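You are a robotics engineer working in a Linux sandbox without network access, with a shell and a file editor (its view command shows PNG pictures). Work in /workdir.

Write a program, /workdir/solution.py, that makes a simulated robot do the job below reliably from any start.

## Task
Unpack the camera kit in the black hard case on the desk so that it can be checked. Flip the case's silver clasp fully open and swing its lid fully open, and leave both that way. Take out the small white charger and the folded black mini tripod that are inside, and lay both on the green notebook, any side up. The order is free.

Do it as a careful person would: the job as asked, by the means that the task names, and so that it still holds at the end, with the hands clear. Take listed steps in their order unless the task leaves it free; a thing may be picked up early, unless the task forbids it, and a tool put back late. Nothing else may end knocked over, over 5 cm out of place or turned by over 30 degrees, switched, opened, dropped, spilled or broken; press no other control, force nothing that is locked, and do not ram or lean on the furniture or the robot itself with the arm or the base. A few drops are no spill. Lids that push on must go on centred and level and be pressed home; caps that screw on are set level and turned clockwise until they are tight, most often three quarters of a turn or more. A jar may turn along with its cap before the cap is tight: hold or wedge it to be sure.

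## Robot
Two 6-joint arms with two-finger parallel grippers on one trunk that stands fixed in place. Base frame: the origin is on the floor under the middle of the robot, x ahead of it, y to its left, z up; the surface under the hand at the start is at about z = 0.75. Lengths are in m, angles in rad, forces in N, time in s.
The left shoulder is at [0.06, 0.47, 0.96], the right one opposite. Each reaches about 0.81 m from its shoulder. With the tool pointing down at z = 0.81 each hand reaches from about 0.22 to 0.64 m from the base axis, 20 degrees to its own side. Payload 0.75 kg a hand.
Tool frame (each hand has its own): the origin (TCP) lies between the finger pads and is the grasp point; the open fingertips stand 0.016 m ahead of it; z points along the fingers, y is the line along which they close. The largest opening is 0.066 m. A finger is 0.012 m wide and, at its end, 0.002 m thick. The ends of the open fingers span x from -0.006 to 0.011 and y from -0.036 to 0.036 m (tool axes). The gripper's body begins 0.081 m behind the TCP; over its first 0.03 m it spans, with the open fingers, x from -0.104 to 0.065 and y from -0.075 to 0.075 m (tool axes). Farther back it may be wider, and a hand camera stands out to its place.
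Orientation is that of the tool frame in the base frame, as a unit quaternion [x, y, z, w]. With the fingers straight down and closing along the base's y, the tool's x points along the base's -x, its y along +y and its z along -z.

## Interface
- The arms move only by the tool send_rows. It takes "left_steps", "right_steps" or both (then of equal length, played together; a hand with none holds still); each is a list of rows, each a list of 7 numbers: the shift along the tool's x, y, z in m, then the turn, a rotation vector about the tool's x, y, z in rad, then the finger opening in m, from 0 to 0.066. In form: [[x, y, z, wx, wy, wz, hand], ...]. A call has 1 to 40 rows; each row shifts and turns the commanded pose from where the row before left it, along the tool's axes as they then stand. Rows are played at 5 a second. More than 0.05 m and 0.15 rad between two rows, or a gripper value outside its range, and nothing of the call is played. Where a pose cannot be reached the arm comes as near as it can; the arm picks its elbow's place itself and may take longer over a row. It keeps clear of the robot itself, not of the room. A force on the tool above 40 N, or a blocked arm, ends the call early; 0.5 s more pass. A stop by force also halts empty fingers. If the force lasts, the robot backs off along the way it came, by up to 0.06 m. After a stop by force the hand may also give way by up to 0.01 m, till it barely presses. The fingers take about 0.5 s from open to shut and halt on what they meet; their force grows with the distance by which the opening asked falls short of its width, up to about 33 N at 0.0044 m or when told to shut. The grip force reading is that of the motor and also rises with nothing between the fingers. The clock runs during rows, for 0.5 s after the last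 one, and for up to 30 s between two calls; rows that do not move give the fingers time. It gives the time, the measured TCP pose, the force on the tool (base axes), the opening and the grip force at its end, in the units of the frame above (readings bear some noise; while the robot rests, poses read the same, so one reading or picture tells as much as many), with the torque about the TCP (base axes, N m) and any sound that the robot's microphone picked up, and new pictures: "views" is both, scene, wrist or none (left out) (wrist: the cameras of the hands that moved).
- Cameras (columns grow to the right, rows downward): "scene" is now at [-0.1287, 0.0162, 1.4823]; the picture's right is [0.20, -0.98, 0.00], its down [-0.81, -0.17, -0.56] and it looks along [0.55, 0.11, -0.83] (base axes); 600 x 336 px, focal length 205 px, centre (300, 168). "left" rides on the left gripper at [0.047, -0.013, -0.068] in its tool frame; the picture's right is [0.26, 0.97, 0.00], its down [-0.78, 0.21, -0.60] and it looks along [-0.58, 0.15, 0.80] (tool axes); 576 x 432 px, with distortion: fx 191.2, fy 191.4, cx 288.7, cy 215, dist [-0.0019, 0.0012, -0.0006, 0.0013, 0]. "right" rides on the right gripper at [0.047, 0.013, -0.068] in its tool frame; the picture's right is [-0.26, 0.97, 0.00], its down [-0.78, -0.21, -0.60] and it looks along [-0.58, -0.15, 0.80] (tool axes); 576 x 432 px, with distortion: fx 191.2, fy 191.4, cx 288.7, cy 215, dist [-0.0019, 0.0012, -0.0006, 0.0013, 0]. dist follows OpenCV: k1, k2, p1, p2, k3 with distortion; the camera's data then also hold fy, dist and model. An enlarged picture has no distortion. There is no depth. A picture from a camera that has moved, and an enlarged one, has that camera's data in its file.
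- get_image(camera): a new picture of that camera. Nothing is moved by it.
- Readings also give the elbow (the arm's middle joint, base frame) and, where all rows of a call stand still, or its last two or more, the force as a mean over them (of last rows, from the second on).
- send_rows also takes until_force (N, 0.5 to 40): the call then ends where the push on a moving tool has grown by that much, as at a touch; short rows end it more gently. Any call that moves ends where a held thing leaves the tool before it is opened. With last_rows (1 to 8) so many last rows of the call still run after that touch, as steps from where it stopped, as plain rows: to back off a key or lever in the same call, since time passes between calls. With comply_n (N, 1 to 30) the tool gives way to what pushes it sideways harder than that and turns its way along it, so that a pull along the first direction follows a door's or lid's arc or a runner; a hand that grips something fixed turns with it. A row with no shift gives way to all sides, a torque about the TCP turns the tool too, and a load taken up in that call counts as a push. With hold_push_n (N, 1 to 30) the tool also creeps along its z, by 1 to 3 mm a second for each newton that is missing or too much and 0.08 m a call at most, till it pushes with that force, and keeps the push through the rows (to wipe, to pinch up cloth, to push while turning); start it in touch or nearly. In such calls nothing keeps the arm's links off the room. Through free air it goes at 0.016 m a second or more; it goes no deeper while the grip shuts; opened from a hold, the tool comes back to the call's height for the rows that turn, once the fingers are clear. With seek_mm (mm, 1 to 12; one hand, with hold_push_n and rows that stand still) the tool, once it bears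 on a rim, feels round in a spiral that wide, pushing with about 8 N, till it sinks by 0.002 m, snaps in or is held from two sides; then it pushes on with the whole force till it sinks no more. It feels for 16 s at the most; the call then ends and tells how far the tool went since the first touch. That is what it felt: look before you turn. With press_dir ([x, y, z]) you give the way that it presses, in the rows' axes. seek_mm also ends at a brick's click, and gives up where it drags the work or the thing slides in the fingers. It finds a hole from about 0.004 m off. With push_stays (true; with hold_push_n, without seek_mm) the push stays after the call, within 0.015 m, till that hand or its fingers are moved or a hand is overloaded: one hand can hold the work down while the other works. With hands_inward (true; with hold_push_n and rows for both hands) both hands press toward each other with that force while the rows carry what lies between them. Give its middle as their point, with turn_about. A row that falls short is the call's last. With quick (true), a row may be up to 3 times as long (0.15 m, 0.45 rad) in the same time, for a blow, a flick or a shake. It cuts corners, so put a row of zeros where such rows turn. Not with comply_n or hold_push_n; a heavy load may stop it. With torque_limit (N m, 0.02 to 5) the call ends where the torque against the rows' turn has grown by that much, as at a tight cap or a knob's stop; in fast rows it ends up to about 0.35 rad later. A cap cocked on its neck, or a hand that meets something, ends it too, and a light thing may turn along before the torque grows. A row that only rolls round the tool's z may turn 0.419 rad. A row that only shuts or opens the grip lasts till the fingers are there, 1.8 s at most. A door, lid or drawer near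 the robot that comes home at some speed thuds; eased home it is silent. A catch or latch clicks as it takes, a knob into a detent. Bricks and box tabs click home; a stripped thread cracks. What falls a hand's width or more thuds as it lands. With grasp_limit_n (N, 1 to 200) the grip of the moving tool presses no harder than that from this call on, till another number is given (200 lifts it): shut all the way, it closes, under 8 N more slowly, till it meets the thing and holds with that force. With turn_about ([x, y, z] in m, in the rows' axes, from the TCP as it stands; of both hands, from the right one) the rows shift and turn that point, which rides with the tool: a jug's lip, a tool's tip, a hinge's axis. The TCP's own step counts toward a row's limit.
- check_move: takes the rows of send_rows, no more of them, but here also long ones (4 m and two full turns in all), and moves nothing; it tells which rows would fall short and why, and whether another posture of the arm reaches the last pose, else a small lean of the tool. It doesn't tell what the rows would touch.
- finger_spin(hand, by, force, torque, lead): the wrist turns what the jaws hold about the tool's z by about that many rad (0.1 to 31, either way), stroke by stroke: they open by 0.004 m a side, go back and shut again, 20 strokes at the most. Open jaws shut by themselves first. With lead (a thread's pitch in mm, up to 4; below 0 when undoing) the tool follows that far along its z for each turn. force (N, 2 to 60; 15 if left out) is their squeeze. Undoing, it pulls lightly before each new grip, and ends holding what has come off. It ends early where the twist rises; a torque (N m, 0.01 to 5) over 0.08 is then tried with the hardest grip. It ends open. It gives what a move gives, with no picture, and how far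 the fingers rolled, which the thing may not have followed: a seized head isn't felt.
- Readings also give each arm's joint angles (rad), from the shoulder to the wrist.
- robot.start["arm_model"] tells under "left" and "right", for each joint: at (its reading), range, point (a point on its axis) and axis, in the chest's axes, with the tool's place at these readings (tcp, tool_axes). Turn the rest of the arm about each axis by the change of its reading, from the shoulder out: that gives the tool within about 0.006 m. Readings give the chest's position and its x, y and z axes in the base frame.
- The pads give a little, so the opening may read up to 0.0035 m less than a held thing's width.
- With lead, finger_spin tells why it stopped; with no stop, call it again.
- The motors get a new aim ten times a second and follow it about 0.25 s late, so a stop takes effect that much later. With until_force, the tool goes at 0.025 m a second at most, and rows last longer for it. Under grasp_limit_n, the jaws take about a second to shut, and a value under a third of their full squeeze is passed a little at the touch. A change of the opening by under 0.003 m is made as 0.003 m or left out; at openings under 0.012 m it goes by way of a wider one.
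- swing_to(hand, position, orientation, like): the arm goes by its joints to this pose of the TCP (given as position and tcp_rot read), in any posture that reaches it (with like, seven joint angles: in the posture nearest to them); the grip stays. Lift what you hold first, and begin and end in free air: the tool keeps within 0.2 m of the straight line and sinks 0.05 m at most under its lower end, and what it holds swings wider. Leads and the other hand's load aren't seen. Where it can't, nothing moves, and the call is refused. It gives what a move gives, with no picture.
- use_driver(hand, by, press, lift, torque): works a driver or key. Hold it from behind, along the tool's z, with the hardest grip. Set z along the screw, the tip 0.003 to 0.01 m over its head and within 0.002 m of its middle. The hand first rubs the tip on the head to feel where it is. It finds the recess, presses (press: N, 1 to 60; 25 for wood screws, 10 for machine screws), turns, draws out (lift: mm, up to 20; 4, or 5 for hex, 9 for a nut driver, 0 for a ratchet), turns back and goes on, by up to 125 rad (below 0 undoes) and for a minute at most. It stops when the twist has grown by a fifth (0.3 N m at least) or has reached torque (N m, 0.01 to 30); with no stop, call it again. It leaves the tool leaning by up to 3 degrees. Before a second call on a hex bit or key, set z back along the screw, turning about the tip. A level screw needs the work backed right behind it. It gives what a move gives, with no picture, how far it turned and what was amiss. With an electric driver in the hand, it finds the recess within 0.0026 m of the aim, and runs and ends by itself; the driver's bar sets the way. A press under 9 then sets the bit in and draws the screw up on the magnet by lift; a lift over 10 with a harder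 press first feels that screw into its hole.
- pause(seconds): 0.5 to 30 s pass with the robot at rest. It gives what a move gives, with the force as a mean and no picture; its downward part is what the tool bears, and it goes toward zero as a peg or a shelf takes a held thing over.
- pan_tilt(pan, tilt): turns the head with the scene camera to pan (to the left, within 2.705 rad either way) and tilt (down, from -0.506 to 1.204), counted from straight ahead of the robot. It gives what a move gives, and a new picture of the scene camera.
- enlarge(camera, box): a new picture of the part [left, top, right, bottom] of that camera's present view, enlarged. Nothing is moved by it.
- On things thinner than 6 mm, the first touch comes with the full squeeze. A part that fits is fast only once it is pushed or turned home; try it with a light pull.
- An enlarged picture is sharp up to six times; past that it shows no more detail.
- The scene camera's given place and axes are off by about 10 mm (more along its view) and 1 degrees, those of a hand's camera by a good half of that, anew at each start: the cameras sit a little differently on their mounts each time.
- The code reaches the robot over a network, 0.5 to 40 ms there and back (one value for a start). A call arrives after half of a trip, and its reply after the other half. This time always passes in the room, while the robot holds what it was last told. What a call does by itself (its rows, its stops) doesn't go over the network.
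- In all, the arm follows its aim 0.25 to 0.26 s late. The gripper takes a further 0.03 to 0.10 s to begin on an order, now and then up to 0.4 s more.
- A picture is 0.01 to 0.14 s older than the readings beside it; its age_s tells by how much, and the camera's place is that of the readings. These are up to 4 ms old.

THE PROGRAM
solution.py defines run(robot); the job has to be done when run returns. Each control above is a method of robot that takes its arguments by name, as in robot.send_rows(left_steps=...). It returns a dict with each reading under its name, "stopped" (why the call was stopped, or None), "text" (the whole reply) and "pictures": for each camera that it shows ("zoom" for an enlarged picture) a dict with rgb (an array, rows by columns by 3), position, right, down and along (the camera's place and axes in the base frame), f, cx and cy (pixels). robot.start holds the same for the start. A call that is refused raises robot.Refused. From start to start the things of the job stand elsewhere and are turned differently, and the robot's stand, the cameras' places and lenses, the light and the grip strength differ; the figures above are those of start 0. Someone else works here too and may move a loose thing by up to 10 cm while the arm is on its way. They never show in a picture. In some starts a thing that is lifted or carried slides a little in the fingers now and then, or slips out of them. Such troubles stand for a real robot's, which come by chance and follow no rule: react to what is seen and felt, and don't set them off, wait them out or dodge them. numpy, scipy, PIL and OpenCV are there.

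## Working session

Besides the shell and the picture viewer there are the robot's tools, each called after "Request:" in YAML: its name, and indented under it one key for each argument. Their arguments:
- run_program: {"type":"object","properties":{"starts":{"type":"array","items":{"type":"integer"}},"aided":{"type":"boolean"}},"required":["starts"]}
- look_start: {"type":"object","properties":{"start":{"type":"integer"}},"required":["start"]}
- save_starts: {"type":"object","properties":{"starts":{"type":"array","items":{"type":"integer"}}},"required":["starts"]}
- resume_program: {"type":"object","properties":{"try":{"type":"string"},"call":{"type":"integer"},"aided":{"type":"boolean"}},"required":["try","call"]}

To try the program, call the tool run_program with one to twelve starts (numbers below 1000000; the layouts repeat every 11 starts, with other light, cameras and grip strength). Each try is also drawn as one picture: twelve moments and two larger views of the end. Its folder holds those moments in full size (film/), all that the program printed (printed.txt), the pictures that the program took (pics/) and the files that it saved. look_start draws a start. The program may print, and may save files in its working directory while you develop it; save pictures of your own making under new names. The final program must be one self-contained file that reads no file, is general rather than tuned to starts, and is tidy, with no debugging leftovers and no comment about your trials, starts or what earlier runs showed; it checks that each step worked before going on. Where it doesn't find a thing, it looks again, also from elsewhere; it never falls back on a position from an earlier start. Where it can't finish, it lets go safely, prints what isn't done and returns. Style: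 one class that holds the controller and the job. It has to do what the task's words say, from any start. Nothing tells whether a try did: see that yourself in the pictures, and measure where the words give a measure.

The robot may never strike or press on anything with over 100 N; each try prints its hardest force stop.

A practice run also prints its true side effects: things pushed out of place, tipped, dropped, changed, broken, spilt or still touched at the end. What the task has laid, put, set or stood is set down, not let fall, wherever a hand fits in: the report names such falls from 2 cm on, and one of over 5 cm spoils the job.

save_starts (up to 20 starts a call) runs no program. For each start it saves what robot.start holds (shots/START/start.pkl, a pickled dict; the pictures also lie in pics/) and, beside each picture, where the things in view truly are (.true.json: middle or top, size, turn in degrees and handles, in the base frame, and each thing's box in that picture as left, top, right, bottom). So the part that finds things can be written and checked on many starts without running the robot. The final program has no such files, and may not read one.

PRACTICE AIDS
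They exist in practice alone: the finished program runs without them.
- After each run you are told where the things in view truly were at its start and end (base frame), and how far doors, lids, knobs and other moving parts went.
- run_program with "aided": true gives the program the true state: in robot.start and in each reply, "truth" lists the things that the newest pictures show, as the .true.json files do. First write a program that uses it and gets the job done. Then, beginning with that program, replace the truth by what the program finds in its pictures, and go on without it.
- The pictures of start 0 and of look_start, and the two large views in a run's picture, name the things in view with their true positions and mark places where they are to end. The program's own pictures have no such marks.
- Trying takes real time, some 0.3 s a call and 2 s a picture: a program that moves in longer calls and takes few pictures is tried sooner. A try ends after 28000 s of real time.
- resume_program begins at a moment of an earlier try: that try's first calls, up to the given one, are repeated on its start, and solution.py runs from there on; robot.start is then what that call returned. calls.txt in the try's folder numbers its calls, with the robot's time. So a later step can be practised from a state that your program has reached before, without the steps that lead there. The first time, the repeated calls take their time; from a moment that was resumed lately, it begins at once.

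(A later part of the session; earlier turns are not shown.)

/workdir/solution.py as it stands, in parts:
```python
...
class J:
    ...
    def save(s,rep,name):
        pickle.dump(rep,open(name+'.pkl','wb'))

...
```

Request:
run_program:
  starts: [0]
  aided: true

```text
start 0: the program ran to its end; ended at 13 s after 12 calls; force stops 0; side effects: none; picture: runs/002_start0/film.png
truly, at the start (base frame, m): hard case clasp middle [0.36, -0.003, 0.826], turned to 0.0 degrees (shut 0.0, open 100.0); hard case lid middle [0.36, 0.099, 0.849], turned to -0.0 degrees (shut 0.0, open 115.0); notebook middle [0.327, -0.307, 0.756], turned -88.0 degrees; hard case middle [0.36, 0.096, 0.789], turned 0.0 degrees
truly, at the end (base frame, m): hard case clasp middle [0.36, -0.003, 0.826], turned to 0.0 degrees (shut 0.0, open 100.0); hard case lid middle [0.36, 0.099, 0.849], turned to -0.0 degrees (shut 0.0, open 115.0); notebook middle [0.327, -0.307, 0.756], turned -88.0 degrees; hard case middle [0.36, 0.096, 0.789], turned 0.0 degrees; cable drawer middle [0.412, -0.137, 0.644], slid to 0.0 (shut 0.0, open 0.312); right drawstring middle [0.604, 0.05, 0.757]; right drawstring knot middle [0.625, -0.069, 0.755], turned -82.0 degrees; left drawstring middle [0.6, 0.125, 0.757]; pencil drawer middle [0.412, 0.315, 0.644], slid to 0.0 (shut 0.0, open 0.312)
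truly, parts that move: hard case clasp turns from 0 (shut) to 100 (open) degrees: 0 at the start, 0 to 0 on the way, 0 at the end; hard case lid turns from 0 (shut) to 115 (open) degrees: -0 at the start, -0 to -0 on the way, -0 at the end; cable drawer slides from 0 (shut) to 312 (open) mm: 0 at the start, 0 to 0 on the way, 0 at the end; pencil drawer slides from 0 (shut) to 312 (open) mm: 0 at the start, 0 to 0 on the way, 0 at the end
, -0.0013]), 'down': array([0.2033, 0.7754, 0.5979]), 'along': array([ 0.1533,  0.5779, -0.8016]), 'f': 550.2, 'cx': 284.9, 'cy': 246.1, 'age_s': 0.031} (435, 576, 3)
right cmd [ 0.36 -0.05  0.83] err mm [-0.4 -1.8  2.8] rot err deg [ 0.08 -0.24  0.  ] None [-8.4, -12.3, 1.7] [0.949, 0.696, 0.0, 1.283, -0.003, 1.157, -0.62] 8.0
right cmd [ 0.36 -0.05  0.9 ] err mm [ -2.   -2.9 -18.2] rot err deg [-1.22  1.05  0.  ] None [0.0, -0.6, -7.9] [0.949, 0.653, 0.0, 1.19, 0.002, 1.326, -0.621] 8.9
right cmd [ 0.3  -0.04  0.9 ] err mm [  1.3  -0.8 -13.1] rot err deg [-1.49  0.8   0.  ] None [11.2, 19.8, -0.9] [1.058, 0.574, 0.0, 1.311, 0.002, 1.286, 1.058] 12.1
right cmd [ 0.3  -0.05  0.83] err mm [1.1 3.9 7.5] rot err deg [ 0.46 -0.34 -0.23] None [-0.3, 2.6, 5.0] [1.052, 0.602, 0.0, 1.442, 0.002, 1.089, 1.056] 13.0
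{'stopped': None, 'text': 'every row is in reach', 'every row is in reach': '', 'truth': [{'name': 'hard case clasp', 'centre': [0.36, -0.003, 0.826], 'handles': [[0.36, -0.009, 0.839]], 'moves': 'turns', 'axis': [1.0, 0.0, 0.0], 'pivot': [0.36, 0.0, 0.813], 'now': 0.0, 'shut_open': [0.0, 100.0]}, {'name': 'hard case lid', 'centre': [0.36, 0.099, 0.849], 'handles': [[0.36, 0.0, 0.834]], 'moves': 'turns', 'axis': [-1.0, 0.0, 0.0], 'pivot': [0.36, 0.196, 0.829], 'now': -0.0, 'shut_open': [0.0, 115.0]}, {'name': 'notebook', 'centre': [0.327, -0.307, 0.756], 'size': [0.155, 0.21, 0.013], 'yaw': -88.0, 'tilt': 0, 'foot_top_z': [0.75, 0.763]}, {'name': 'hard case', 'centre': [0.36, 0.096, 0.789], 'size': [0.115, 0.198, 0.079], 'yaw': 0.0, 'tilt': 0, 'foot_top_z': [0.75, 0.829]}, {'name': 'cable drawer', 'centre': [0.412, -0.137, 0.644], 'handles': [[0.209, -0.137, 0.661]], 'moves': 'slides', 'axis': [-1.0, 0.0, 0.0], 'now': 0.0, 'shut_open': [0.0, 0.312]}, {'name': 'right drawstring', 'centre': [0.604, 0.05, 0.757], 'corners': [[0.625, -0.059, 0.755], [0.597, 0.21, 0.761], [0.585, 0.21, 0.759], [0.596, -0.046, 0.759]], 'top_z': 0.77}, {'name': 'right drawstring knot', 'centre': [0.625, -0.069, 0.755], 'size': [0.022, 0.011, 0.008], 'yaw': -82.0, 'tilt': 45, 'foot_top_z': [0.747, 0.763]}, {'name': 'left drawstring', 'centre': [0.6, 0.125, 0.757], 'corners': [[0.635, -0.038, 0.766], [0.627, 0.234, 0.754], [0.56, 0.222, 0.755], [0.627, -0.036, 0.761]], 'top_z': 0.771}, {'name': 'pencil drawer', 'centre': [0.412, 0.315, 0.644], 'handles': [[0.209, 0.315, 0.661]], 'moves': 'slides', 'axis': [-1.0, 0.0, 0.0], 'now': 0.0, 'shut_open': [0.0, 0.312]}], 'pictures': {}}
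```

```bash
cd /workdir; ls -R runs/002_start0; cat runs/002_start0/printed.txt | cut -c1-400; cat runs/002_start0/calls.txt | cut -c1-300
```

```text
runs/002_start0:
a1.pkl
a2.pkl
a3.pkl
a4.pkl
a5.pkl
calls.txt
film
film.png
pics
printed.txt
solution.py
z0.pkl
z2.pkl
z5.pkl

runs/002_start0/film:
00_0s.png
01_6s.png
02_6s.png
03_7s.png
04_7s.png
05_8s.png
06_8s.png
07_12s.png
08_12s.png
09_13s.png
10_13s.png
11_13s.png

runs/002_start0/pics:
000_left.json
000_left.png
000_right.json
000_right.png
000_scene.json
000_scene.png
001_zoom.json
001_zoom.png
004_right.json
004_right.png
004_scene.json
004_scene.png
005_right.json
005_right.png
005_scene.json
005_scene.png
006_zoom.json
006_zoom.png
007_right.json
007_right.png
007_scene.json
007_scene.png
009_right.json
009_right.png
009_scene.json
009_scene.png
010_right.json
010_right.png
010_scene.json
010_scene.png
011_zoom.json
011_zoom.png
['Refused', 'start']
4.80 times; it has an f, cx and cy of its own
{'position': array([-0.1287,  0.0161,  1.4823]), 'right': array([ 0.2023, -0.9793,  0.    ]), 'down': array([-0.809 , -0.1671, -0.5635]), 'along': array([ 0.5519,  0.114 , -0.8261]), 'f': 982.1, 'cx': 276.0, 'cy': 206.4, 'age_s': 0.03} (336, 600, 3)
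left cmd [0.28 0.33 1.1 ] err mm [ 2.8 -3.5  0.3] rot err deg [-0.23  0.46  0.  ] None [9.5, -6.6, 8.3] [0.565, -0.3, 0.0, 1.751, 0.009, 1.696, 0.565] 1.8
right cmd [ 0.36 -0.07  1.  ] err mm [-1.8 -2.2  2.9] rot err deg [-0.08 -0.08 -0.16] None [-12.0, -15.2, -4.9] [0.929, 0.506, 0.0, 1.037, -0.003, 1.6, -0.639] 4.9
right cmd [ 0.36 -0.07  0.9 ] err mm [0.3 0.1 8.3] rot err deg [ 0.49 -0.49  0.  ] None [1.3, 2.4, 5.3] [0.929, 0.552, 0.0, 1.278, -0.002, 1.3, -0.642] 6.0
time: 6.0
left_position: [0.2829, 0.3282, 1.0993]
left_tcp_rot: [-0.002, 1.0, -0.003, -0.005]
left_force: [8.3, -6.7, 5.9]
left_wrist_torque: [0.22, 0.18, 0.04]
left_opening: 0.0659
left_gripper_force: 0.3
left_joint angles: [0.56, -0.302, 0.0, 1.756, 0.009, 1.695, 0.562]
left_elbow: [0.0321, 0.4871, 1.264]
right_position: [0.3603, -0.0699, 0.9083]
right_tcp_rot: [-0.707, 0.707, 0.0, 0.006]
right_force: [1.3, 2.4, 5.3]
right_wrist_torque: [-0.31, 0.13, -0.03]
right_opening: 0.0659
right_gripper_force: 0.1
right_joint angles: [0.929, 0.552, 0.0, 1.278, -0.002, 1.3, -0.642]
right_elbow: [0.185, -0.304, 1.184]
right joints allow a turn about the tool's z of: [3.665, -2.269]
chest position: [0.0001, -0.0001, 0.9598]
chest axes: [[1.0, 0.0, 0.0], [0.0, 1.0, 0.0], [0.0, 0.0, 1.0]]
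head pan, tilt: [0.204, 0.972]
right cmd [ 0.36 -0.05  0.83] err mm [-0.8 -3.4  4.1] rot err deg [ 0.   -0.16  0.  ] None [-5.7, -11.1, 2.8] [0.949, 0.693, 0.0, 1.286, -0.002, 1.162, -0.623] 6.9
{'position': array([ 0.3466, -0.1007,  0.9009]), 'right': array([-0.967 ,  0.2545, -0.0013]), 'down': array([0.2033, 0.7754, 0.5979]), 'along': array([ 0.1533,  0.5779, -0.8016]), 'f': 550.2, 'cx': 284.9, 'cy': 246.1, 'age_s': 0.031} (435, 576, 3)
right cmd [ 0.36 -0.05  0.83] err mm [-0.4 -1.8  2.8] rot err deg [ 0.08 -0.24  0.  ] None [-8.4, -12.3, 1.7] [0.949, 0.696, 0.0, 1.283, -0.003, 1.157, -0.62] 8.0
right cmd [ 0.36 -0.05  0.9 ] err mm [ -2.   -2.9 -18.2] rot err deg [-1.22  1.05  0.  ] None [0.0, -0.6, -7.9] [0.949, 0.653, 0.0, 1.19, 0.002, 1.326, -0.621] 8.9
right cmd [ 0.3  -0.04  0.9 ] err mm [  1.3  -0.8 -13.1] rot err deg [-1.49  0.8   0.  ] None [11.2, 19.8, -0.9] [1.058, 0.574, 0.0, 1.311, 0.002, 1.286, 1.058] 12.1
right cmd [ 0.3  -0.05  0.83] err mm [1.1 3.9 7.5] rot err deg [ 0.46 -0.34 -0.23] None [-0.3, 2.6, 5.0] [1.052, 0.602, 0.0, 1.442, 0.002, 1.089, 1.056] 13.0
{'stopped': None, 'text': 'every row is in reach', 'every row is in reach': '', 'truth': [{'name': 'hard case clasp', 'centre': [0.36, -0.003, 0.826], 'handles': [[0.36, -0.009, 0.839]], 'moves': 'turns', 'axis': [1.0, 0.0, 0.0], 'pivot': [0.36, 0.0, 0.813], 'now': 0.0, 'shut_open': [0.0, 100.0]}, {'name': 'hard case lid', 'centre': [0.36, 0.099, 0.849], 'handles': [[0.36, 0.0, 0.834]], 'moves': '
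1 0.0 s enlarge
2 1.8 s send_rows
3 4.9 s send_rows
4 6.0 s send_rows
5 6.9 s send_rows
6 6.9 s enlarge
7 8.0 s send_rows
8 8.9 s send_rows
9 12.1 s send_rows
10 13.0 s send_rows
11 13.0 s enlarge
12 13.0 s check_move
```

View /workdir/runs/002_start0/film.png

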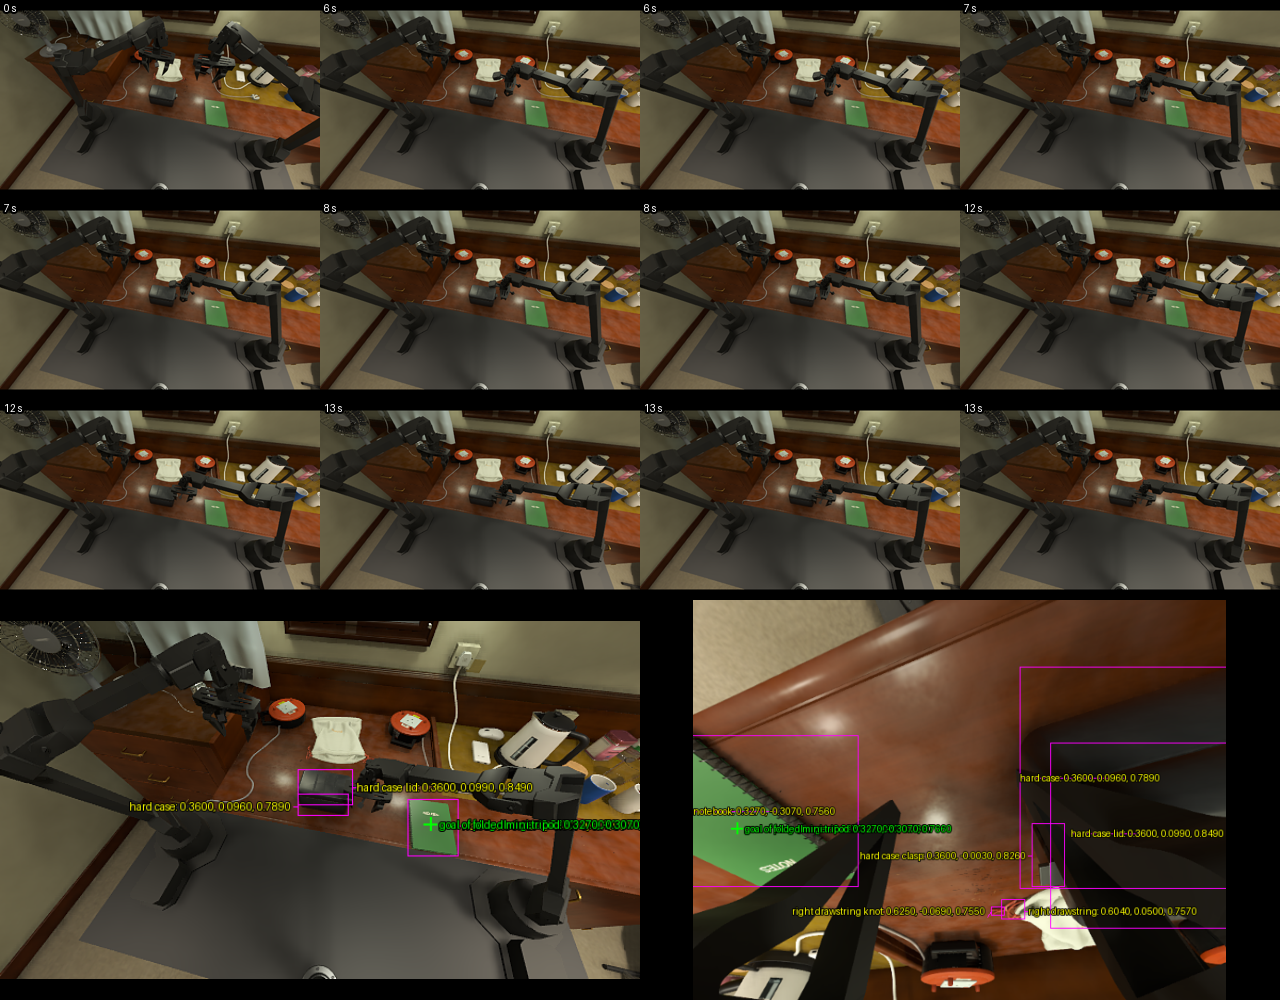

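```bash
cd /workdir; cat > tools/mont.py <<'E'
import sys
from PIL import Image, ImageDraw
def mont(out, files, cols=3, scale=1.0):
    ims=[Image.open(f).convert('RGB') for f in files]
    w=int(max(i.width for i in ims)*scale); h=int(max(i.height for i in ims)*scale)
    rows=(len(ims)+cols-1)//cols
    W=Image.new('RGB',(w*cols,h*rows))
    for k,(i,f) in enumerate(zip(ims,files)):
        i=i.resize((int(i.width*scale),int(i.height*scale)),Image.LANCZOS)
        ImageDraw.Draw(i).text((3,3),'/'.join(f.split('/')[-3:]).replace('/pics',''),fill=(255,255,0))
        W.paste(i,((k%cols)*w,(k//cols)*h))
    W.save(out)
if __name__=='__main__':
    mont(sys.argv[1],sys.argv[4:],int(sys.argv[2]),float(sys.argv[3]))
E
P=runs/002_start0/pics; python3 tools/mont.py viz/m.png 3 1 $P/001_zoom.png $P/004_right.png $P/005_right.png $P/006_zoom.png $P/007_right.png $P/009_right.png $P/010_right.png $P/011_zoom.png
```

```text
(no output)
```

View /workdir/viz/m.png

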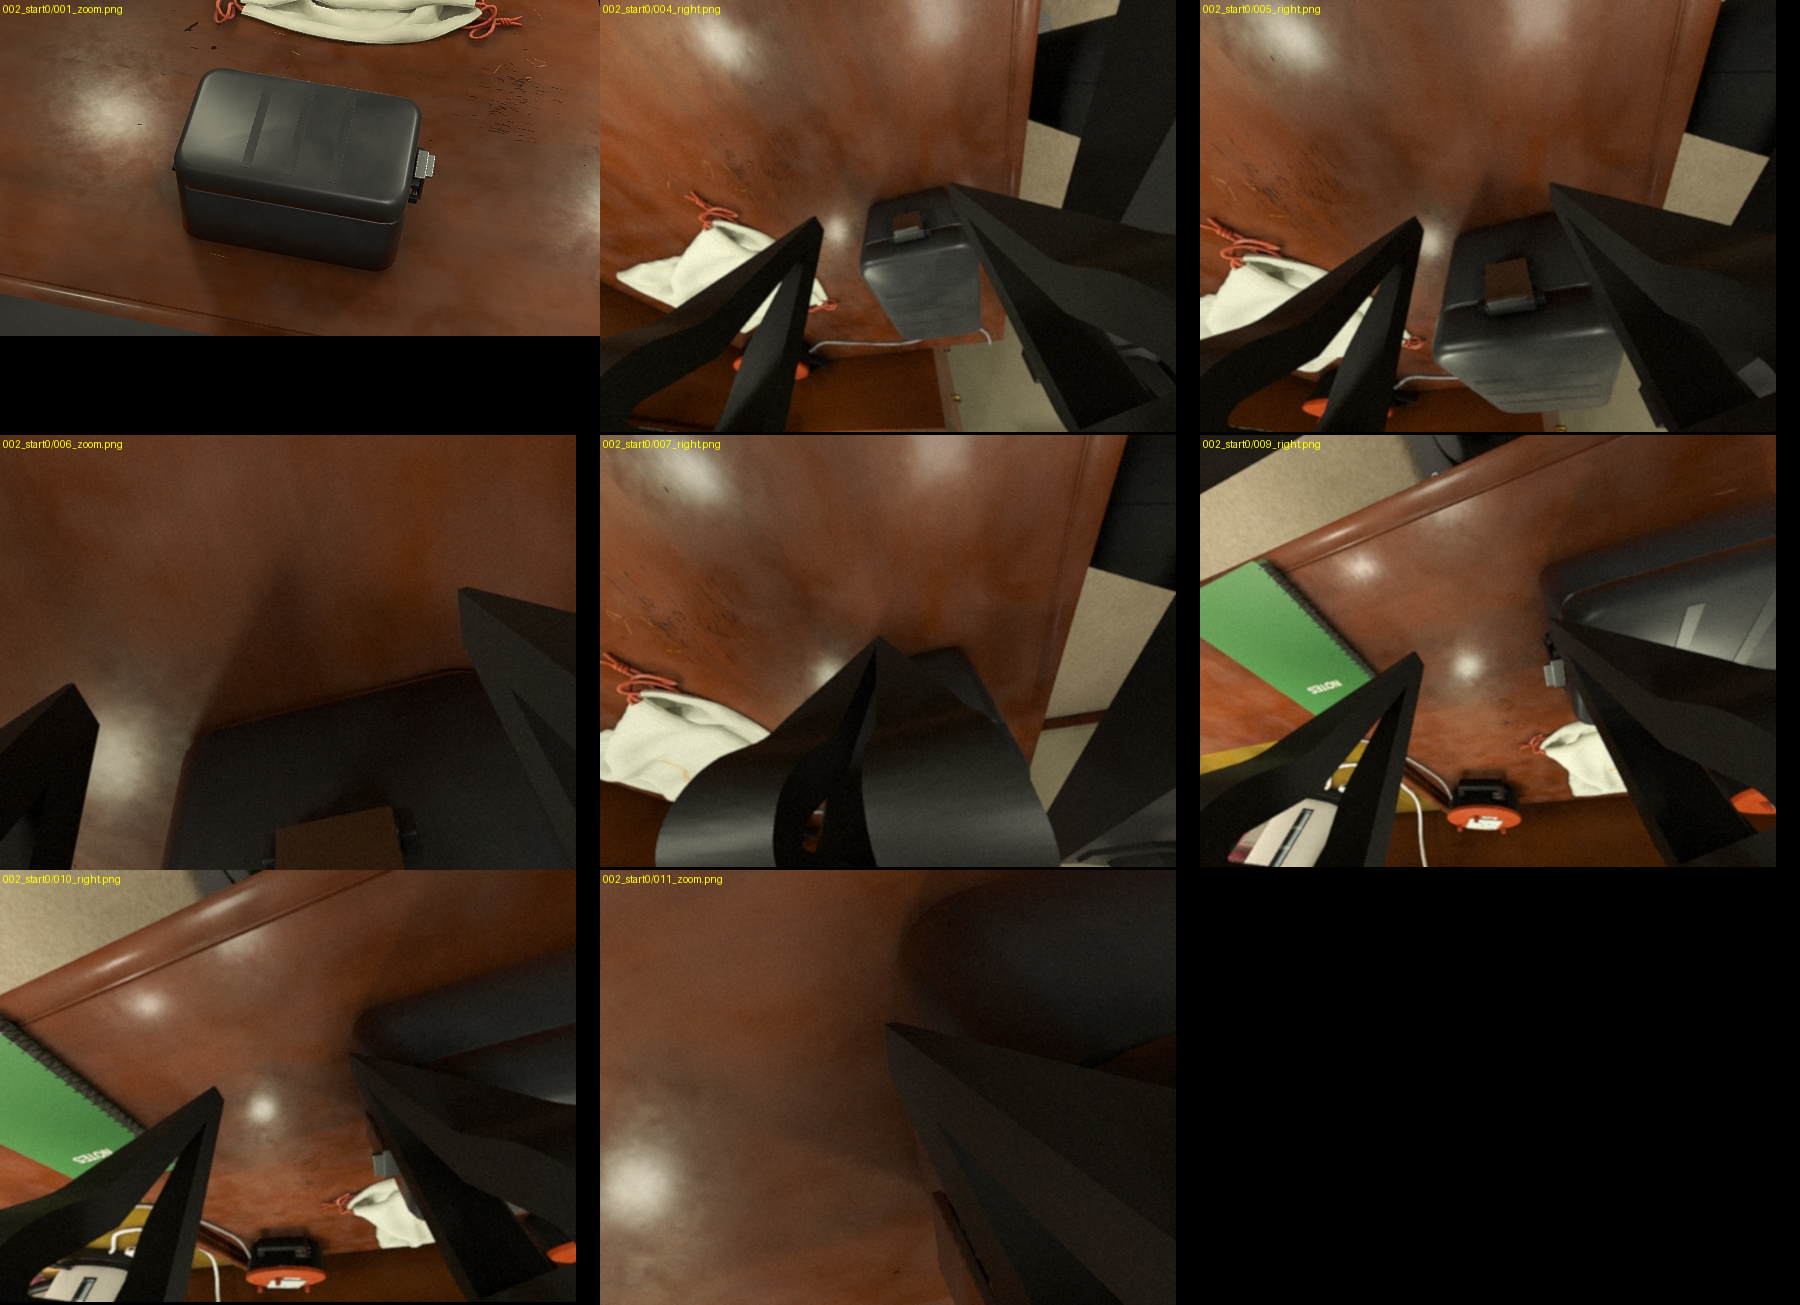

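```bash
cd /workdir; cat > tools/base.py <<'E'
import numpy as np, pickle
from scipy.spatial.transform import Rotation as Rot
from PIL import Image
np.set_printoptions(suppress=True, linewidth=200)
def frame(z, y):
    z=np.array(z,float); z/=np.linalg.norm(z)
    y=np.array(y,float); y-=z*(y@z); y/=np.linalg.norm(y)
    return np.column_stack([np.cross(y,z),y,z])
def V(*a): return np.array(a,float)
class J:
    def __init__(s, robot):
        s.r=robot; s.last=robot.start
        s.cmd={h:s.pose(h) for h in('left','right')}
        s.grip={h:float(min(0.066,s.last[h+'_opening'])) for h in('left','right')}
        s.n=0
    def pose(s,h):
        return np.array(s.last[h+'_position']), Rot.from_quat(s.last[h+'_tcp_rot']).as_matrix()
    def rep(s,h):
        p,R=s.cmd[h]
        pm,Rm=s.pose(h)
        print(h,'cmd',np.round(p,4),'err',np.round((pm-p)*1000,1),'rot',np.round(np.degrees(Rot.from_matrix(Rm@R.T).as_rotvec()),1),s.last['stopped'],'F',s.last[h+'_force'],'op',s.last[h+'_opening'],s.last[h+'_gripper_force'],'t',s.last['time'],[l for l in s.last['text'].split('\n') if 'sound' in l or 'hear' in l])
    def rows(s,h,poses,step=0.04,rstep=0.13):
        rows=[]
        p0,R0=s.cmd[h]
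        for p,R in poses:
            w=Rot.from_matrix(R0.T@R).as_rotvec()
            n=int(max(1,np.ceil(np.linalg.norm(p-p0)/step),np.ceil(np.linalg.norm(w)/rstep)))
            Rc=R0
            for i in range(n):
                rows.append([*(Rc.T@(p-p0)/n),*(w/n),s.grip[h]])
                Rc=Rc@Rot.from_rotvec(w/n).as_matrix()
            p0,R0=p,R
        s.cmd[h]=(np.array(p0),R0)
        return [[float(v) for v in r] for r in rows]
    def path(s,h,poses,grip=None,step=0.04,views='none',hold=0,**kw):
        if grip is not None: s.grip[h]=grip
        rows=s.rows(h,poses,step)+[[0,0,0,0,0,0,s.grip[h]]]*hold
        for i in range(0,len(rows),40):
            s.last=s.r.send_rows(**{h+'_steps':rows[i:i+40]},views=views if i+40>=len(rows) else 'none',**kw)
        s.rep(h)
        return s.last
    def move(s,h,p,R=None,**kw):
        return s.path(h,[(np.array(p,float),s.cmd[h][1] if R is None else R)],**kw)
    def goto(s,h,p,R=None,n=2,**kw):
        p=np.array(p,float)
        views=kw.pop('views','none')
        s.move(h,p,R,hold=2,**kw)
        for i in range(n):
            e=p-s.pose(h)[0]
            if np.linalg.norm(e)<0.001: break
            s.move(h,s.cmd[h][0]+e,hold=2)
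        if views!='none': s.move(h,s.cmd[h][0],views=views)
        return s.last
    def pause(s,t,h='right'):
        s.last=s.r.pause(seconds=t); s.rep(h)
    def save(s,rep,name):
        pickle.dump(rep,open(name+'.pkl','wb'))
    def zoomat(s,cam,P,k=6,name=None):
        pic=s.r.get_image(camera=cam)
        c=pic['pictures'][cam]
        d=np.array(P)-c['position']
        u=c['cx']+c['f']*(d@c['right'])/(d@c['along']); v=c['cy']+c['f']*(d@c['down'])/(d@c['along'])
        H,W=c['rgb'].shape[:2]
        w,h=W/k,H/k
        u=np.clip(u,w/2,W-w/2); v=np.clip(v,h/2,H-h/2)
        r=s.r.enlarge(camera=cam,box=[float(u-w/2),float(v-h/2),float(u+w/2),float(v+h/2)])
        if name: s.save(pic,name+'_full'); s.save(r,name)
        return r
E
cat tools/base.py > solution.py; cat >> solution.py <<'E'
def run(robot):
    j=J(robot)
    C=V(0.36,-0.005,0.828)
    j.zoomat('scene',V(0.36,0.09,0.82),6,'s0')
    down=frame([0,0,-1],[0,1,0])
    R=frame([0,0,-1],[-1,0,0])
    j.move('right',V(0.36,-0.07,1.0),R)
    for t in (0.5,0.5,1,2,4): j.pause(t)
    j.move('right',V(0.36,-0.07,0.9))
    for t in (0.5,0.5,1,2,4): j.pause(t)
    j.move('right',V(0.36,-0.07,0.95))
    for t in (0.5,0.5,1,2,4): j.pause(t)
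    for i in range(6): j.move('right',j.cmd['right'][0]+V(0,0,0.003))
    for i in range(12): j.move('right',j.cmd['right'][0]+V(0,0,-0.003))
    for i in range(6): j.move('right',j.cmd['right'][0]+V(0,0.003,0))
    for i in range(8): j.move('right',j.cmd['right'][0]+V(0,-0.003,0))
    for i in range(6): j.move('right',j.cmd['right'][0]+V(0.003,0,0))
    for i in range(8): j.move('right',j.cmd['right'][0]+V(-0.003,0,0))
    j.goto('right',V(0.36,-0.04,0.80))
    j.zoomat('right',C,3,'c1')
    j.goto('right',V(0.36,-0.06,0.90))
    j.goto('right',V(0.36,-0.01,0.87))
    j.zoomat('right',C,3,'c2')
    j.zoomat('scene',C,6,'s2')
    # side view
    j.goto('right',V(0.30,-0.08,0.9),down)
    R=frame([0.0,0,-1],[0,1,0])
    j.goto('right',V(0.27,-0.05,0.79),R)
    j.zoomat('right',C,3,'c3')
    j.goto('right',V(0.27,-0.05,0.9),R)
    R=frame([0.7,0,-1],[0,1,0])
    j.goto('right',V(0.28,-0.03,0.84),R)
    j.zoomat('right',C,3,'c4')
    j.goto('right',V(0.28,-0.06,0.95),R)
    R=frame([0,1,-1],[-1,0,0])
    j.goto('right',V(0.36,-0.08,0.88),R)
    j.goto('right',V(0.36,-0.05,0.81),R)
    j.zoomat('right',C,3,'c5')
    j.zoomat('scene',C+V(0,-0.06,0.03),4,'s5')
E
```

```text
(no output)
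```

Request:
run_program:
  starts: [6]
  aided: true

```text
start 6: the program ran to its end; ended at 111 s after 109 calls; force stops 0; side effects: none; picture: runs/003_start6/film.png
truly, at the start (base frame, m): hard case clasp middle [0.36, 0.047, 0.826], turned to 0.0 degrees (shut 0.0, open 100.0); hard case lid middle [0.36, 0.149, 0.849], turned to -0.0 degrees (shut 0.0, open 115.0); notebook middle [0.305, -0.18, 0.756], turned -169.0 degrees; hard case middle [0.36, 0.146, 0.789], turned 0.0 degrees
truly, at the end (base frame, m): hard case clasp middle [0.36, 0.047, 0.826], turned to 0.0 degrees (shut 0.0, open 100.0); hard case lid middle [0.36, 0.149, 0.849], turned to -0.0 degrees (shut 0.0, open 115.0); notebook middle [0.305, -0.18, 0.756], turned -169.0 degrees; cable drawer middle [0.412, -0.087, 0.644], slid to 0.0 (shut 0.0, open 0.312); hard case middle [0.36, 0.146, 0.789], turned 0.0 degrees; right drawstring knot middle [0.625, -0.019, 0.755], turned -82.0 degrees; right drawstring middle [0.604, 0.1, 0.757]; left drawstring middle [0.6, 0.175, 0.757]; drawstring bag middle [0.727, 0.159, 0.757]
truly, parts that move: hard case clasp turns from 0 (shut) to 100 (open) degrees: 0 at the start, 0 to 0 on the way, 0 at the end; hard case lid turns from 0 (shut) to 115 (open) degrees: -0 at the start, -0 to -0 on the way, -0 at the end; cable drawer slides from 0 (shut) to 312 (open) mm: 0 at the start, 0 to 0 on the way, 0 at the end; pencil drawer slides from 0 (shut) to 312 (open) mm: 0 at the start, 0 to 0 on the way, 0 at the end
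]
right cmd [ 0.3  -0.08  0.9 ] err [ 0.5 -0.1 -8.6] rot [-0.9  0.6 -0.1] None F [8.1, 12.8, -4.4] op 0.0659 0.0 t 84.7 []
right cmd [ 0.2995 -0.0799  0.9086] err [ -0.7  -3.1 -13.6] rot [-1.5  1.  -0.1] None F [1.3, 0.8, -9.0] op 0.0659 0.1 t 85.8 []
right cmd [ 0.3007 -0.0769  0.9136] err [ -0.9  -4.1 -12.2] rot [-1.5  1.  -0.1] None F [-0.9, -3.8, -8.8] op 0.0659 0.0 t 86.9 []
right cmd [ 0.27 -0.05  0.79] err [3.6 6.1 9.2] rot [ 0.7 -0.3 -0.1] None F [2.1, 2.3, 4.6] op 0.0659 0.2 t 88.6 []
right cmd [ 0.2664 -0.0561  0.7808] err [3.  5.1 7.4] rot [ 0.6 -0.3 -0.1] None F [2.7, 6.8, 4.5] op 0.0659 0.1 t 89.7 []
right cmd [ 0.267  -0.0551  0.7826] err [2.1 3.7 5.1] rot [ 0.5 -0.3 -0.1] None F [0.8, 0.2, 2.4] op 0.0659 0.0 t 90.8 []
right cmd [ 0.27 -0.05  0.9 ] err [ -1.4  -6.3 -15.5] rot [-1.7  0.9 -0.1] None F [-1.5, -3.4, -9.7] op 0.0659 0.1 t 92.4 []
right cmd [ 0.2714 -0.0437  0.9155] err [  0.7  -4.8 -11.7] rot [-1.3  0.7 -0.1] None F [-3.1, -6.6, -8.2] op 0.0659 0.0 t 93.5 []
right cmd [ 0.2693 -0.0452  0.9117] err [ 2.8 -1.7 -8.7] rot [-0.9  0.5 -0.1] None F [9.1, 16.6, 0.7] op 0.0659 0.2 t 94.6 []
right cmd [ 0.28 -0.03  0.84] err [3.  3.  6.9] rot [ 0.7 -0.3 -0.4] None F [1.3, 4.0, 5.4] op 0.0659 0.1 t 96.5 []
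right cmd [ 0.277  -0.033   0.8331] err [1.9 3.1 6.1] rot [ 0.8 -0.2 -0.3] None F [0.7, 4.0, 5.6] op 0.0659 0.1 t 97.6 []
right cmd [ 0.2781 -0.0331  0.8339] err [0.7 3.  5. ] rot [ 0.8 -0.2 -0.3] None F [-0.7, 1.5, 2.9] op 0.0659 0.1 t 98.7 []
right cmd [ 0.28 -0.06  0.95] err [ -3.1  -0.9 -10.8] rot [-1.6  0.3  0.2] None F [-0.3, -0.2, -8.7] op 0.0659 0.1 t 100.3 []
right cmd [ 0.2831 -0.0591  0.9608] err [ -4.   -0.6 -10.6] rot [-1.7  0.3  0.1] None F [-1.1, -1.8, -9.3] op 0.0659 0.0 t 101.4 []
right cmd [ 0.36 -0.08  0.88] err [-2.7 -1.9  2.6] rot [ 0.3  0.2 -0.2] None F [-12.8, -8.2, 2.5] op 0.0659 0.0 t 105.0 []
right cmd [ 0.3627 -0.0781  0.8774] err [-3.1 -1.7  3.5] rot [ 0.4  0.2 -0.1] None F [-13.1, -8.6, 2.3] op 0.0659 0.1 t 106.1 []
right cmd [ 0.3631 -0.0783  0.8765] err [-3.  -1.6  2.8] rot [ 0.3  0.2 -0. ] None F [-12.6, -8.7, 2.9] op 0.0659 0.0 t 107.2 []
right cmd [ 0.36 -0.05  0.81] err [-1.7 -0.2  1.4] rot [ 0.1  0.4 -0. ] None F [-9.5, -10.9, 7.4] op 0.0659 0.0 t 108.5 []
right cmd [ 0.3617 -0.0498  0.8086] err [-2.4  0.3  2.3] rot [0.  0.3 0. ] None F [-11.0, -9.4, 6.1] op 0.0659 0.0 t 109.7 []
right cmd [ 0.3624 -0.0503  0.8077] err [-3.   1.   2.5] rot [0.1 0.3 0.1] None F [-11.3, -8.3, 6.2] op 0.0659 0.0 t 110.8 []
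```

```bash
cd /workdir; head -75 runs/003_start6/printed.txt | cut -c1-130; P=runs/003_start6/pics; python3 tools/mont.py viz/m.png 3 1 $P/*zoom.png
```

```text
right cmd [ 0.36 -0.07  1.  ] err [-0.5  0.7  7.4] rot [ 0.7 -0.4 -0.3] None F [2.7, 4.8, 6.7] op 0.0659 0.1 t 3.2 []
right cmd [ 0.36 -0.07  1.  ] err [-0.2  0.6  5.5] rot [ 0.6 -0.4 -0.2] None F [4.3, 5.6, 7.4] op 0.0659 0.0 t 4.2 []
right cmd [ 0.36 -0.07  1.  ] err [-0.2  0.5  5.2] rot [ 0.6 -0.2 -0.2] None F [4.3, 5.3, 6.9] op 0.0659 0.1 t 5.2 []
right cmd [ 0.36 -0.07  1.  ] err [-0.4  0.2  4.8] rot [ 0.5 -0.3 -0.2] None F [2.3, 3.3, 6.2] op 0.0659 0.1 t 6.7 []
right cmd [ 0.36 -0.07  1.  ] err [-0.5  0.3  4. ] rot [ 0.4 -0.2 -0.2] None F [0.7, 2.0, 4.6] op 0.0659 0.2 t 9.2 []
right cmd [ 0.36 -0.07  1.  ] err [-0.3 -0.1  3. ] rot [ 0.3 -0.2 -0.2] None F [-0.1, 0.0, 3.0] op 0.0659 0.1 t 13.7 []
right cmd [ 0.36 -0.07  0.9 ] err [ 1.7  1.5 11.1] rot [ 0.6 -0.5 -0.2] None F [3.1, 3.6, 5.5] op 0.0659 0.2 t 14.8 []
right cmd [ 0.36 -0.07  0.9 ] err [1.4 1.2 9.6] rot [ 0.6 -0.5 -0.2] None F [2.0, 2.6, 6.5] op 0.0659 0.0 t 15.8 []
right cmd [ 0.36 -0.07  0.9 ] err [1.3 1.1 9.3] rot [ 0.6 -0.5 -0.2] None F [1.1, 2.1, 5.0] op 0.0659 0.1 t 16.8 []
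right cmd [ 0.36 -0.07  0.9 ] err [1.1 0.8 8.7] rot [ 0.6 -0.4 -0.2] None F [1.6, 1.1, 5.4] op 0.0659 0.0 t 18.3 []
right cmd [ 0.36 -0.07  0.9 ] err [1.  0.8 7.9] rot [ 0.5 -0.5 -0.2] None F [0.5, 0.9, 4.5] op 0.0659 0.2 t 20.8 []
right cmd [ 0.36 -0.07  0.9 ] err [0.6 0.3 7.1] rot [ 0.4 -0.2 -0.2] None F [-0.3, -1.4, 4.0] op 0.0659 0.0 t 25.3 []
right cmd [ 0.36 -0.07  0.95] err [ -2.8  -3.2 -16.5] rot [-1.5  1.2  0. ] None F [-1.4, -2.5, -8.7] op 0.0659 0.0 t 26.2 []
right cmd [ 0.36 -0.07  0.95] err [ -2.9  -2.6 -14.7] rot [-1.5  1.2  0. ] None F [-1.4, -2.0, -9.0] op 0.0659 0.1 t 27.2 []
right cmd [ 0.36 -0.07  0.95] err [ -2.7  -2.6 -14.3] rot [-1.5  1.2  0. ] None F [2.8, 2.2, -7.1] op 0.0659 0.1 t 28.2 []
right cmd [ 0.36 -0.07  0.95] err [ -2.9  -2.3 -13.3] rot [-1.5  1.1  0. ] None F [2.6, 2.3, -5.8] op 0.0659 0.0 t 29.8 []
right cmd [ 0.36 -0.07  0.95] err [ -2.6  -2.1 -12.5] rot [-1.3  1.   0. ] None F [3.2, 5.5, -4.5] op 0.0659 0.2 t 32.3 []
right cmd [ 0.36 -0.07  0.95] err [ -2.8  -1.7 -10.7] rot [-1.2  0.9  0. ] None F [3.4, 5.4, -5.0] op 0.0659 0.0 t 36.8 []
right cmd [ 0.36  -0.07   0.953] err [ -3.3  -2.5 -13.1] rot [-1.5  1.1  0. ] None F [-3.1, -4.3, -9.5] op 0.0659 0.1 t 37.5 []
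right cmd [ 0.36  -0.07   0.956] err [ -3.3  -2.3 -14.2] rot [-1.5  1.1  0. ] None F [-3.5, -4.3, -9.5] op 0.0659 0.0 t 38.2 []
right cmd [ 0.36  -0.07   0.959] err [ -3.3  -2.4 -15.7] rot [-1.5  1.2  0. ] None F [-2.7, -2.8, -9.0] op 0.0659 0.0 t 38.9 []
right cmd [ 0.36  -0.07   0.962] err [ -2.9  -2.2 -15.1] rot [-1.5  1.2  0. ] None F [-3.1, -2.7, -9.1] op 0.0659 0.0 t 39.6 []
right cmd [ 0.36  -0.07   0.965] err [ -2.5  -1.6 -15. ] rot [-1.4  1.1  0. ] None F [-3.9, -3.6, -8.2] op 0.0659 0.1 t 40.3 []
right cmd [ 0.36  -0.07   0.968] err [ -1.8  -0.8 -14.1] rot [-1.3  1.   0. ] None F [-5.1, -5.8, -8.8] op 0.0659 0.2 t 41.0 []
right cmd [ 0.36  -0.07   0.965] err [ -1.3  -1.  -10.7] rot [-1.2  1.1 -0.2] None F [-0.9, -0.3, -5.2] op 0.0659 0.1 t 41.8 []
right cmd [ 0.36  -0.07   0.962] err [-0.6  0.  -7.6] rot [-0.9  0.7 -0.2] None F [2.7, 4.4, -0.7] op 0.0659 0.0 t 42.5 []
right cmd [ 0.36  -0.07   0.959] err [ 0.3  1.  -5.6] rot [-0.6  0.5 -0.1] None F [11.3, 17.7, 3.9] op 0.0659 0.0 t 43.2 []
right cmd [ 0.36  -0.07   0.956] err [ 0.   0.9 -4.5] rot [-0.5  0.5 -0.1] None F [11.8, 14.6, 5.2] op 0.0659 0.0 t 43.9 []
right cmd [ 0.36  -0.07   0.953] err [ 0.2  0.8 -4.5] rot [-0.4  0.4 -0.1] None F [11.5, 14.6, 5.2] op 0.0659 0.0 t 44.8 []
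right cmd [ 0.36 -0.07  0.95] err [ 0.1  0.6 -4.1] rot [-0.3  0.3 -0.2] None F [9.9, 14.9, 5.2] op 0.0659 0.1 t 45.5 []
right cmd [ 0.36  -0.07   0.947] err [ 0.2  0.6 -2.7] rot [-0.3  0.3 -0.2] None F [10.2, 13.7, 4.5] op 0.0659 0.0 t 46.2 []
right cmd [ 0.36  -0.07   0.944] err [ 0.5  0.8 -1.9] rot [-0.2  0.2 -0.2] None F [10.1, 13.2, 3.7] op 0.0659 0.0 t 47.0 []
right cmd [ 0.36  -0.07   0.941] err [0.8 1.3 0.4] rot [-0.1  0.1 -0.1] None F [8.2, 9.6, 5.2] op 0.0659 0.1 t 47.7 []
right cmd [ 0.36  -0.07   0.938] err [0.5 0.9 0.4] rot [-0.1  0.1 -0.1] None F [8.2, 10.8, 5.0] op 0.0659 0.2 t 48.4 []
right cmd [ 0.36  -0.07   0.935] err [0.5 0.6 1.2] rot [-0.1  0.1 -0.1] None F [7.5, 9.9, 4.7] op 0.0659 0.1 t 49.1 []
right cmd [ 0.36  -0.07   0.932] err [0.6 1.  2. ] rot [ 0.2  0.  -0.2] None F [7.0, 8.6, 4.5] op 0.0659 0.0 t 49.8 []
right cmd [ 0.36  -0.067  0.932] err [ 0.7 -1.8  2.5] rot [ 0.2 -0.1 -0.2] None F [-13.3, -18.0, -3.8] op 0.0659 0.1 t 50.5 []
right cmd [ 0.36  -0.064  0.932] err [ 0.3 -2.7  2.6] rot [ 0.2 -0.1 -0.2] None F [-14.7, -18.7, -5.5] op 0.0659 0.1 t 51.3 []
right cmd [ 0.36  -0.061  0.932] err [ 0.  -2.5  2.4] rot [ 0.2  0.  -0.2] None F [-13.6, -19.1, -4.3] op 0.0659 0.0 t 52.0 []
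right cmd [ 0.36  -0.058  0.932] err [-0.4 -2.1  3.5] rot [ 0.2  0.  -0.2] None F [-14.5, -20.0, -3.9] op 0.0659 0.0 t 52.7 []
right cmd [ 0.36  -0.055  0.932] err [ 0.1 -1.9  3.2] rot [ 0.2 -0.1 -0.2] None F [-13.3, -19.8, -5.5] op 0.0659 0.0 t 53.4 []
right cmd [ 0.36  -0.052  0.932] err [-0.1 -1.6  3.5] rot [ 0.2  0.  -0.2] None F [-14.1, -20.2, -4.3] op 0.0659 0.1 t 54.1 []
right cmd [ 0.36  -0.055  0.932] err [-0.1  1.5  3.6] rot [ 0.2  0.  -0.2] None F [0.1, 1.3, 2.3] op 0.0659 0.1 t 54.8 []
right cmd [ 0.36  -0.058  0.932] err [-0.8  3.6  0.6] rot [ 0.   0.2 -0.2] None F [7.7, 10.9, 5.5] op 0.0659 0.0 t 55.5 []
right cmd [ 0.36  -0.061  0.932] err [-1.9  2.8 -5.8] rot [-0.5  0.5 -0.2] None F [10.7, 15.9, 3.9] op 0.0659 0.0 t 56.3 []
right cmd [ 0.36  -0.064  0.932] err [ -1.8   2.5 -10.4] rot [-1.   0.8 -0.2] None F [14.1, 20.1, 2.0] op 0.0659 0.0 t 57.0 []
right cmd [ 0.36  -0.067  0.932] err [ -2.3   2.  -13. ] rot [-1.1  1.  -0.2] None F [15.1, 21.7, 1.4] op 0.0659 0.0 t 57.7 []
right cmd [ 0.36  -0.07   0.932] err [ -1.4   1.8 -12.1] rot [-1.1  0.9  0. ] None F [15.7, 21.7, 1.7] op 0.0659 0.0 t 58.4 []
right cmd [ 0.36  -0.073  0.932] err [ -1.4   1.5 -12.4] rot [-1.1  1.   0. ] None F [14.7, 21.3, 1.0] op 0.0659 0.1 t 59.1 []
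right cmd [ 0.36  -0.076  0.932] err [ -0.8   1.9 -11.6] rot [-1.1  1.  -0.2] None F [13.7, 21.5, 1.7] op 0.0659 0.1 t 59.8 []
right cmd [ 0.363 -0.076  0.932] err [ -1.8   0.3 -11.2] rot [-1.1  1.  -0.2] None F [4.3, 6.3, -4.4] op 0.0659 0.0 t 60.5 []
right cmd [ 0.366 -0.076  0.932] err [-2.7 -0.1 -8.8] rot [-0.9  0.9 -0.2] None F [-6.8, -7.4, -7.6] op 0.0659 0.1 t 61.3 []
right cmd [ 0.369 -0.076  0.932] err [-3.2 -0.3 -7.1] rot [-0.7  0.7 -0.2] None F [-8.9, -10.6, -6.3] op 0.0659 0.1 t 62.0 []
right cmd [ 0.372 -0.076  0.932] err [-2.3 -0.2 -3.3] rot [-0.2  0.4 -0.2] None F [-11.1, -12.7, -6.8] op 0.0659 0.0 t 62.7 []
right cmd [ 0.375 -0.076  0.932] err [-2.2  0.2  1. ] rot [-0.1  0.1  0. ] None F [-14.4, -16.5, -3.9] op 0.0659 0.0 t 63.4 []
right cmd [ 0.378 -0.076  0.932] err [-2.2 -0.2  2.8] rot [ 0.2  0.  -0.2] None F [-14.8, -18.5, -4.7] op 0.0659 0.1 t 64.1 []
right cmd [ 0.375 -0.076  0.932] err [ 0.9 -0.2  2.8] rot [ 0.2  0.  -0.2] None F [1.1, 1.0, 2.9] op 0.0659 0.0 t 64.8 []
right cmd [ 0.372 -0.076  0.932] err [ 3.5 -0.1  1.7] rot [ 0.2  0.  -0.2] None F [8.0, 7.9, 5.3] op 0.0659 0.0 t 65.5 []
right cmd [ 0.369 -0.076  0.932] err [ 2.8 -0.9 -2.9] rot [-0.2  0.4 -0.1] None F [9.6, 12.4, 3.9] op 0.0659 0.0 t 66.3 []
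right cmd [ 0.366 -0.076  0.932] err [ 2.3 -0.8 -7.1] rot [-0.5  0.6 -0.1] None F [12.0, 15.0, 2.8] op 0.0659 0.1 t 67.0 []
right cmd [ 0.363 -0.076  0.932] err [ 1.6  0.  -9.6] rot [-0.8  0.8 -0.2] None F [13.9, 18.4, 1.2] op 0.0659 0.1 t 67.7 []
right cmd [ 0.36  -0.076  0.932] err [  1.2   0.2 -12.1] rot [-1.1  1.  -0.2] None F [15.8, 18.7, -0.5] op 0.0659 0.0 t 68.4 []
right cmd [ 0.357 -0.076  0.932] err [  1.4  -0.4 -12.1] rot [-1.1  1.  -0.2] None F [16.5, 19.0, 0.7] op 0.0659 0.1 t 69.1 []
right cmd [ 0.354 -0.076  0.932] err [  1.4  -1.2 -11.8] rot [-1.1  1.  -0.2] None F [16.5, 18.7, 0.6] op 0.0659 0.0 t 69.8 []
right cmd [ 0.36 -0.04  0.8 ] err [-0.1 -4.7  3.3] rot [-0.2  0.2 -0.1] None F [-11.3, -17.5, 2.8] op 0.0659 0.0 t 71.5 []
right cmd [ 0.3601 -0.0353  0.7967] err [-0.4 -1.7  3.5] rot [0.2 0.  0. ] None F [-11.7, -19.9, 1.9] op 0.0659 0.1 t 72.7 []
right cmd [ 0.3604 -0.0383  0.7965] err [-0.5  1.3  3.6] rot [0.2 0.  0. ] None F [2.4, 3.7, 3.0] op 0.0659 0.0 t 73.8 []
right cmd [ 0.36 -0.06  0.9 ] err [ -1.4  -4.8 -13.9] rot [-1.6  1.3  0. ] None F [-2.3, -1.9, -8.2] op 0.0659 0.0 t 75.3 []
right cmd [ 0.3614 -0.0552  0.9139] err [ 1.1 -3.5 -8.9] rot [-1.1  1.   0. ] None F [-2.7, -4.2, -6.6] op 0.0659 0.1 t 76.4 []
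right cmd [ 0.3589 -0.0565  0.9089] err [ 2.4 -2.6 -8.6] rot [-1.1  0.9 -0.2] None F [14.8, 19.1, 0.0] op 0.0659 0.1 t 77.5 []
right cmd [ 0.36 -0.01  0.87] err [ 2.  -3.8  2.9] rot [ 0.2  0.  -0.2] None F [-15.2, -24.8, -2.1] op 0.0659 0.1 t 78.9 []
right cmd [ 0.358  -0.0062  0.8671] err [ 2.4 -2.8  3.8] rot [ 0.2  0.  -0.2] None F [-15.0, -24.1, -1.4] op 0.0659 0.1 t 80.0 []
right cmd [ 0.3576 -0.0072  0.8662] err [ 2.5 -1.5  4.7] rot [ 0.2  0.  -0.2] None F [-5.0, -9.1, 1.5] op 0.0659 0.0 t 81.1 []
right cmd [ 0.3  -0.08  0.9 ] err [ 0.5 -0.1 -8.6] rot [-0.9  0.6 -0.1] None F [8.1, 12.8, -4.4] op 0.0659 0.0 t 84.7 []
right cmd [ 0.2995 -0.0799  0.9086] err [ -0.7  -3.1 -13.6] rot [-1.5  1.  -0.1] None F [1.3, 0.8, -9.0] op 0.0659 0.1 t 85.8 []
```

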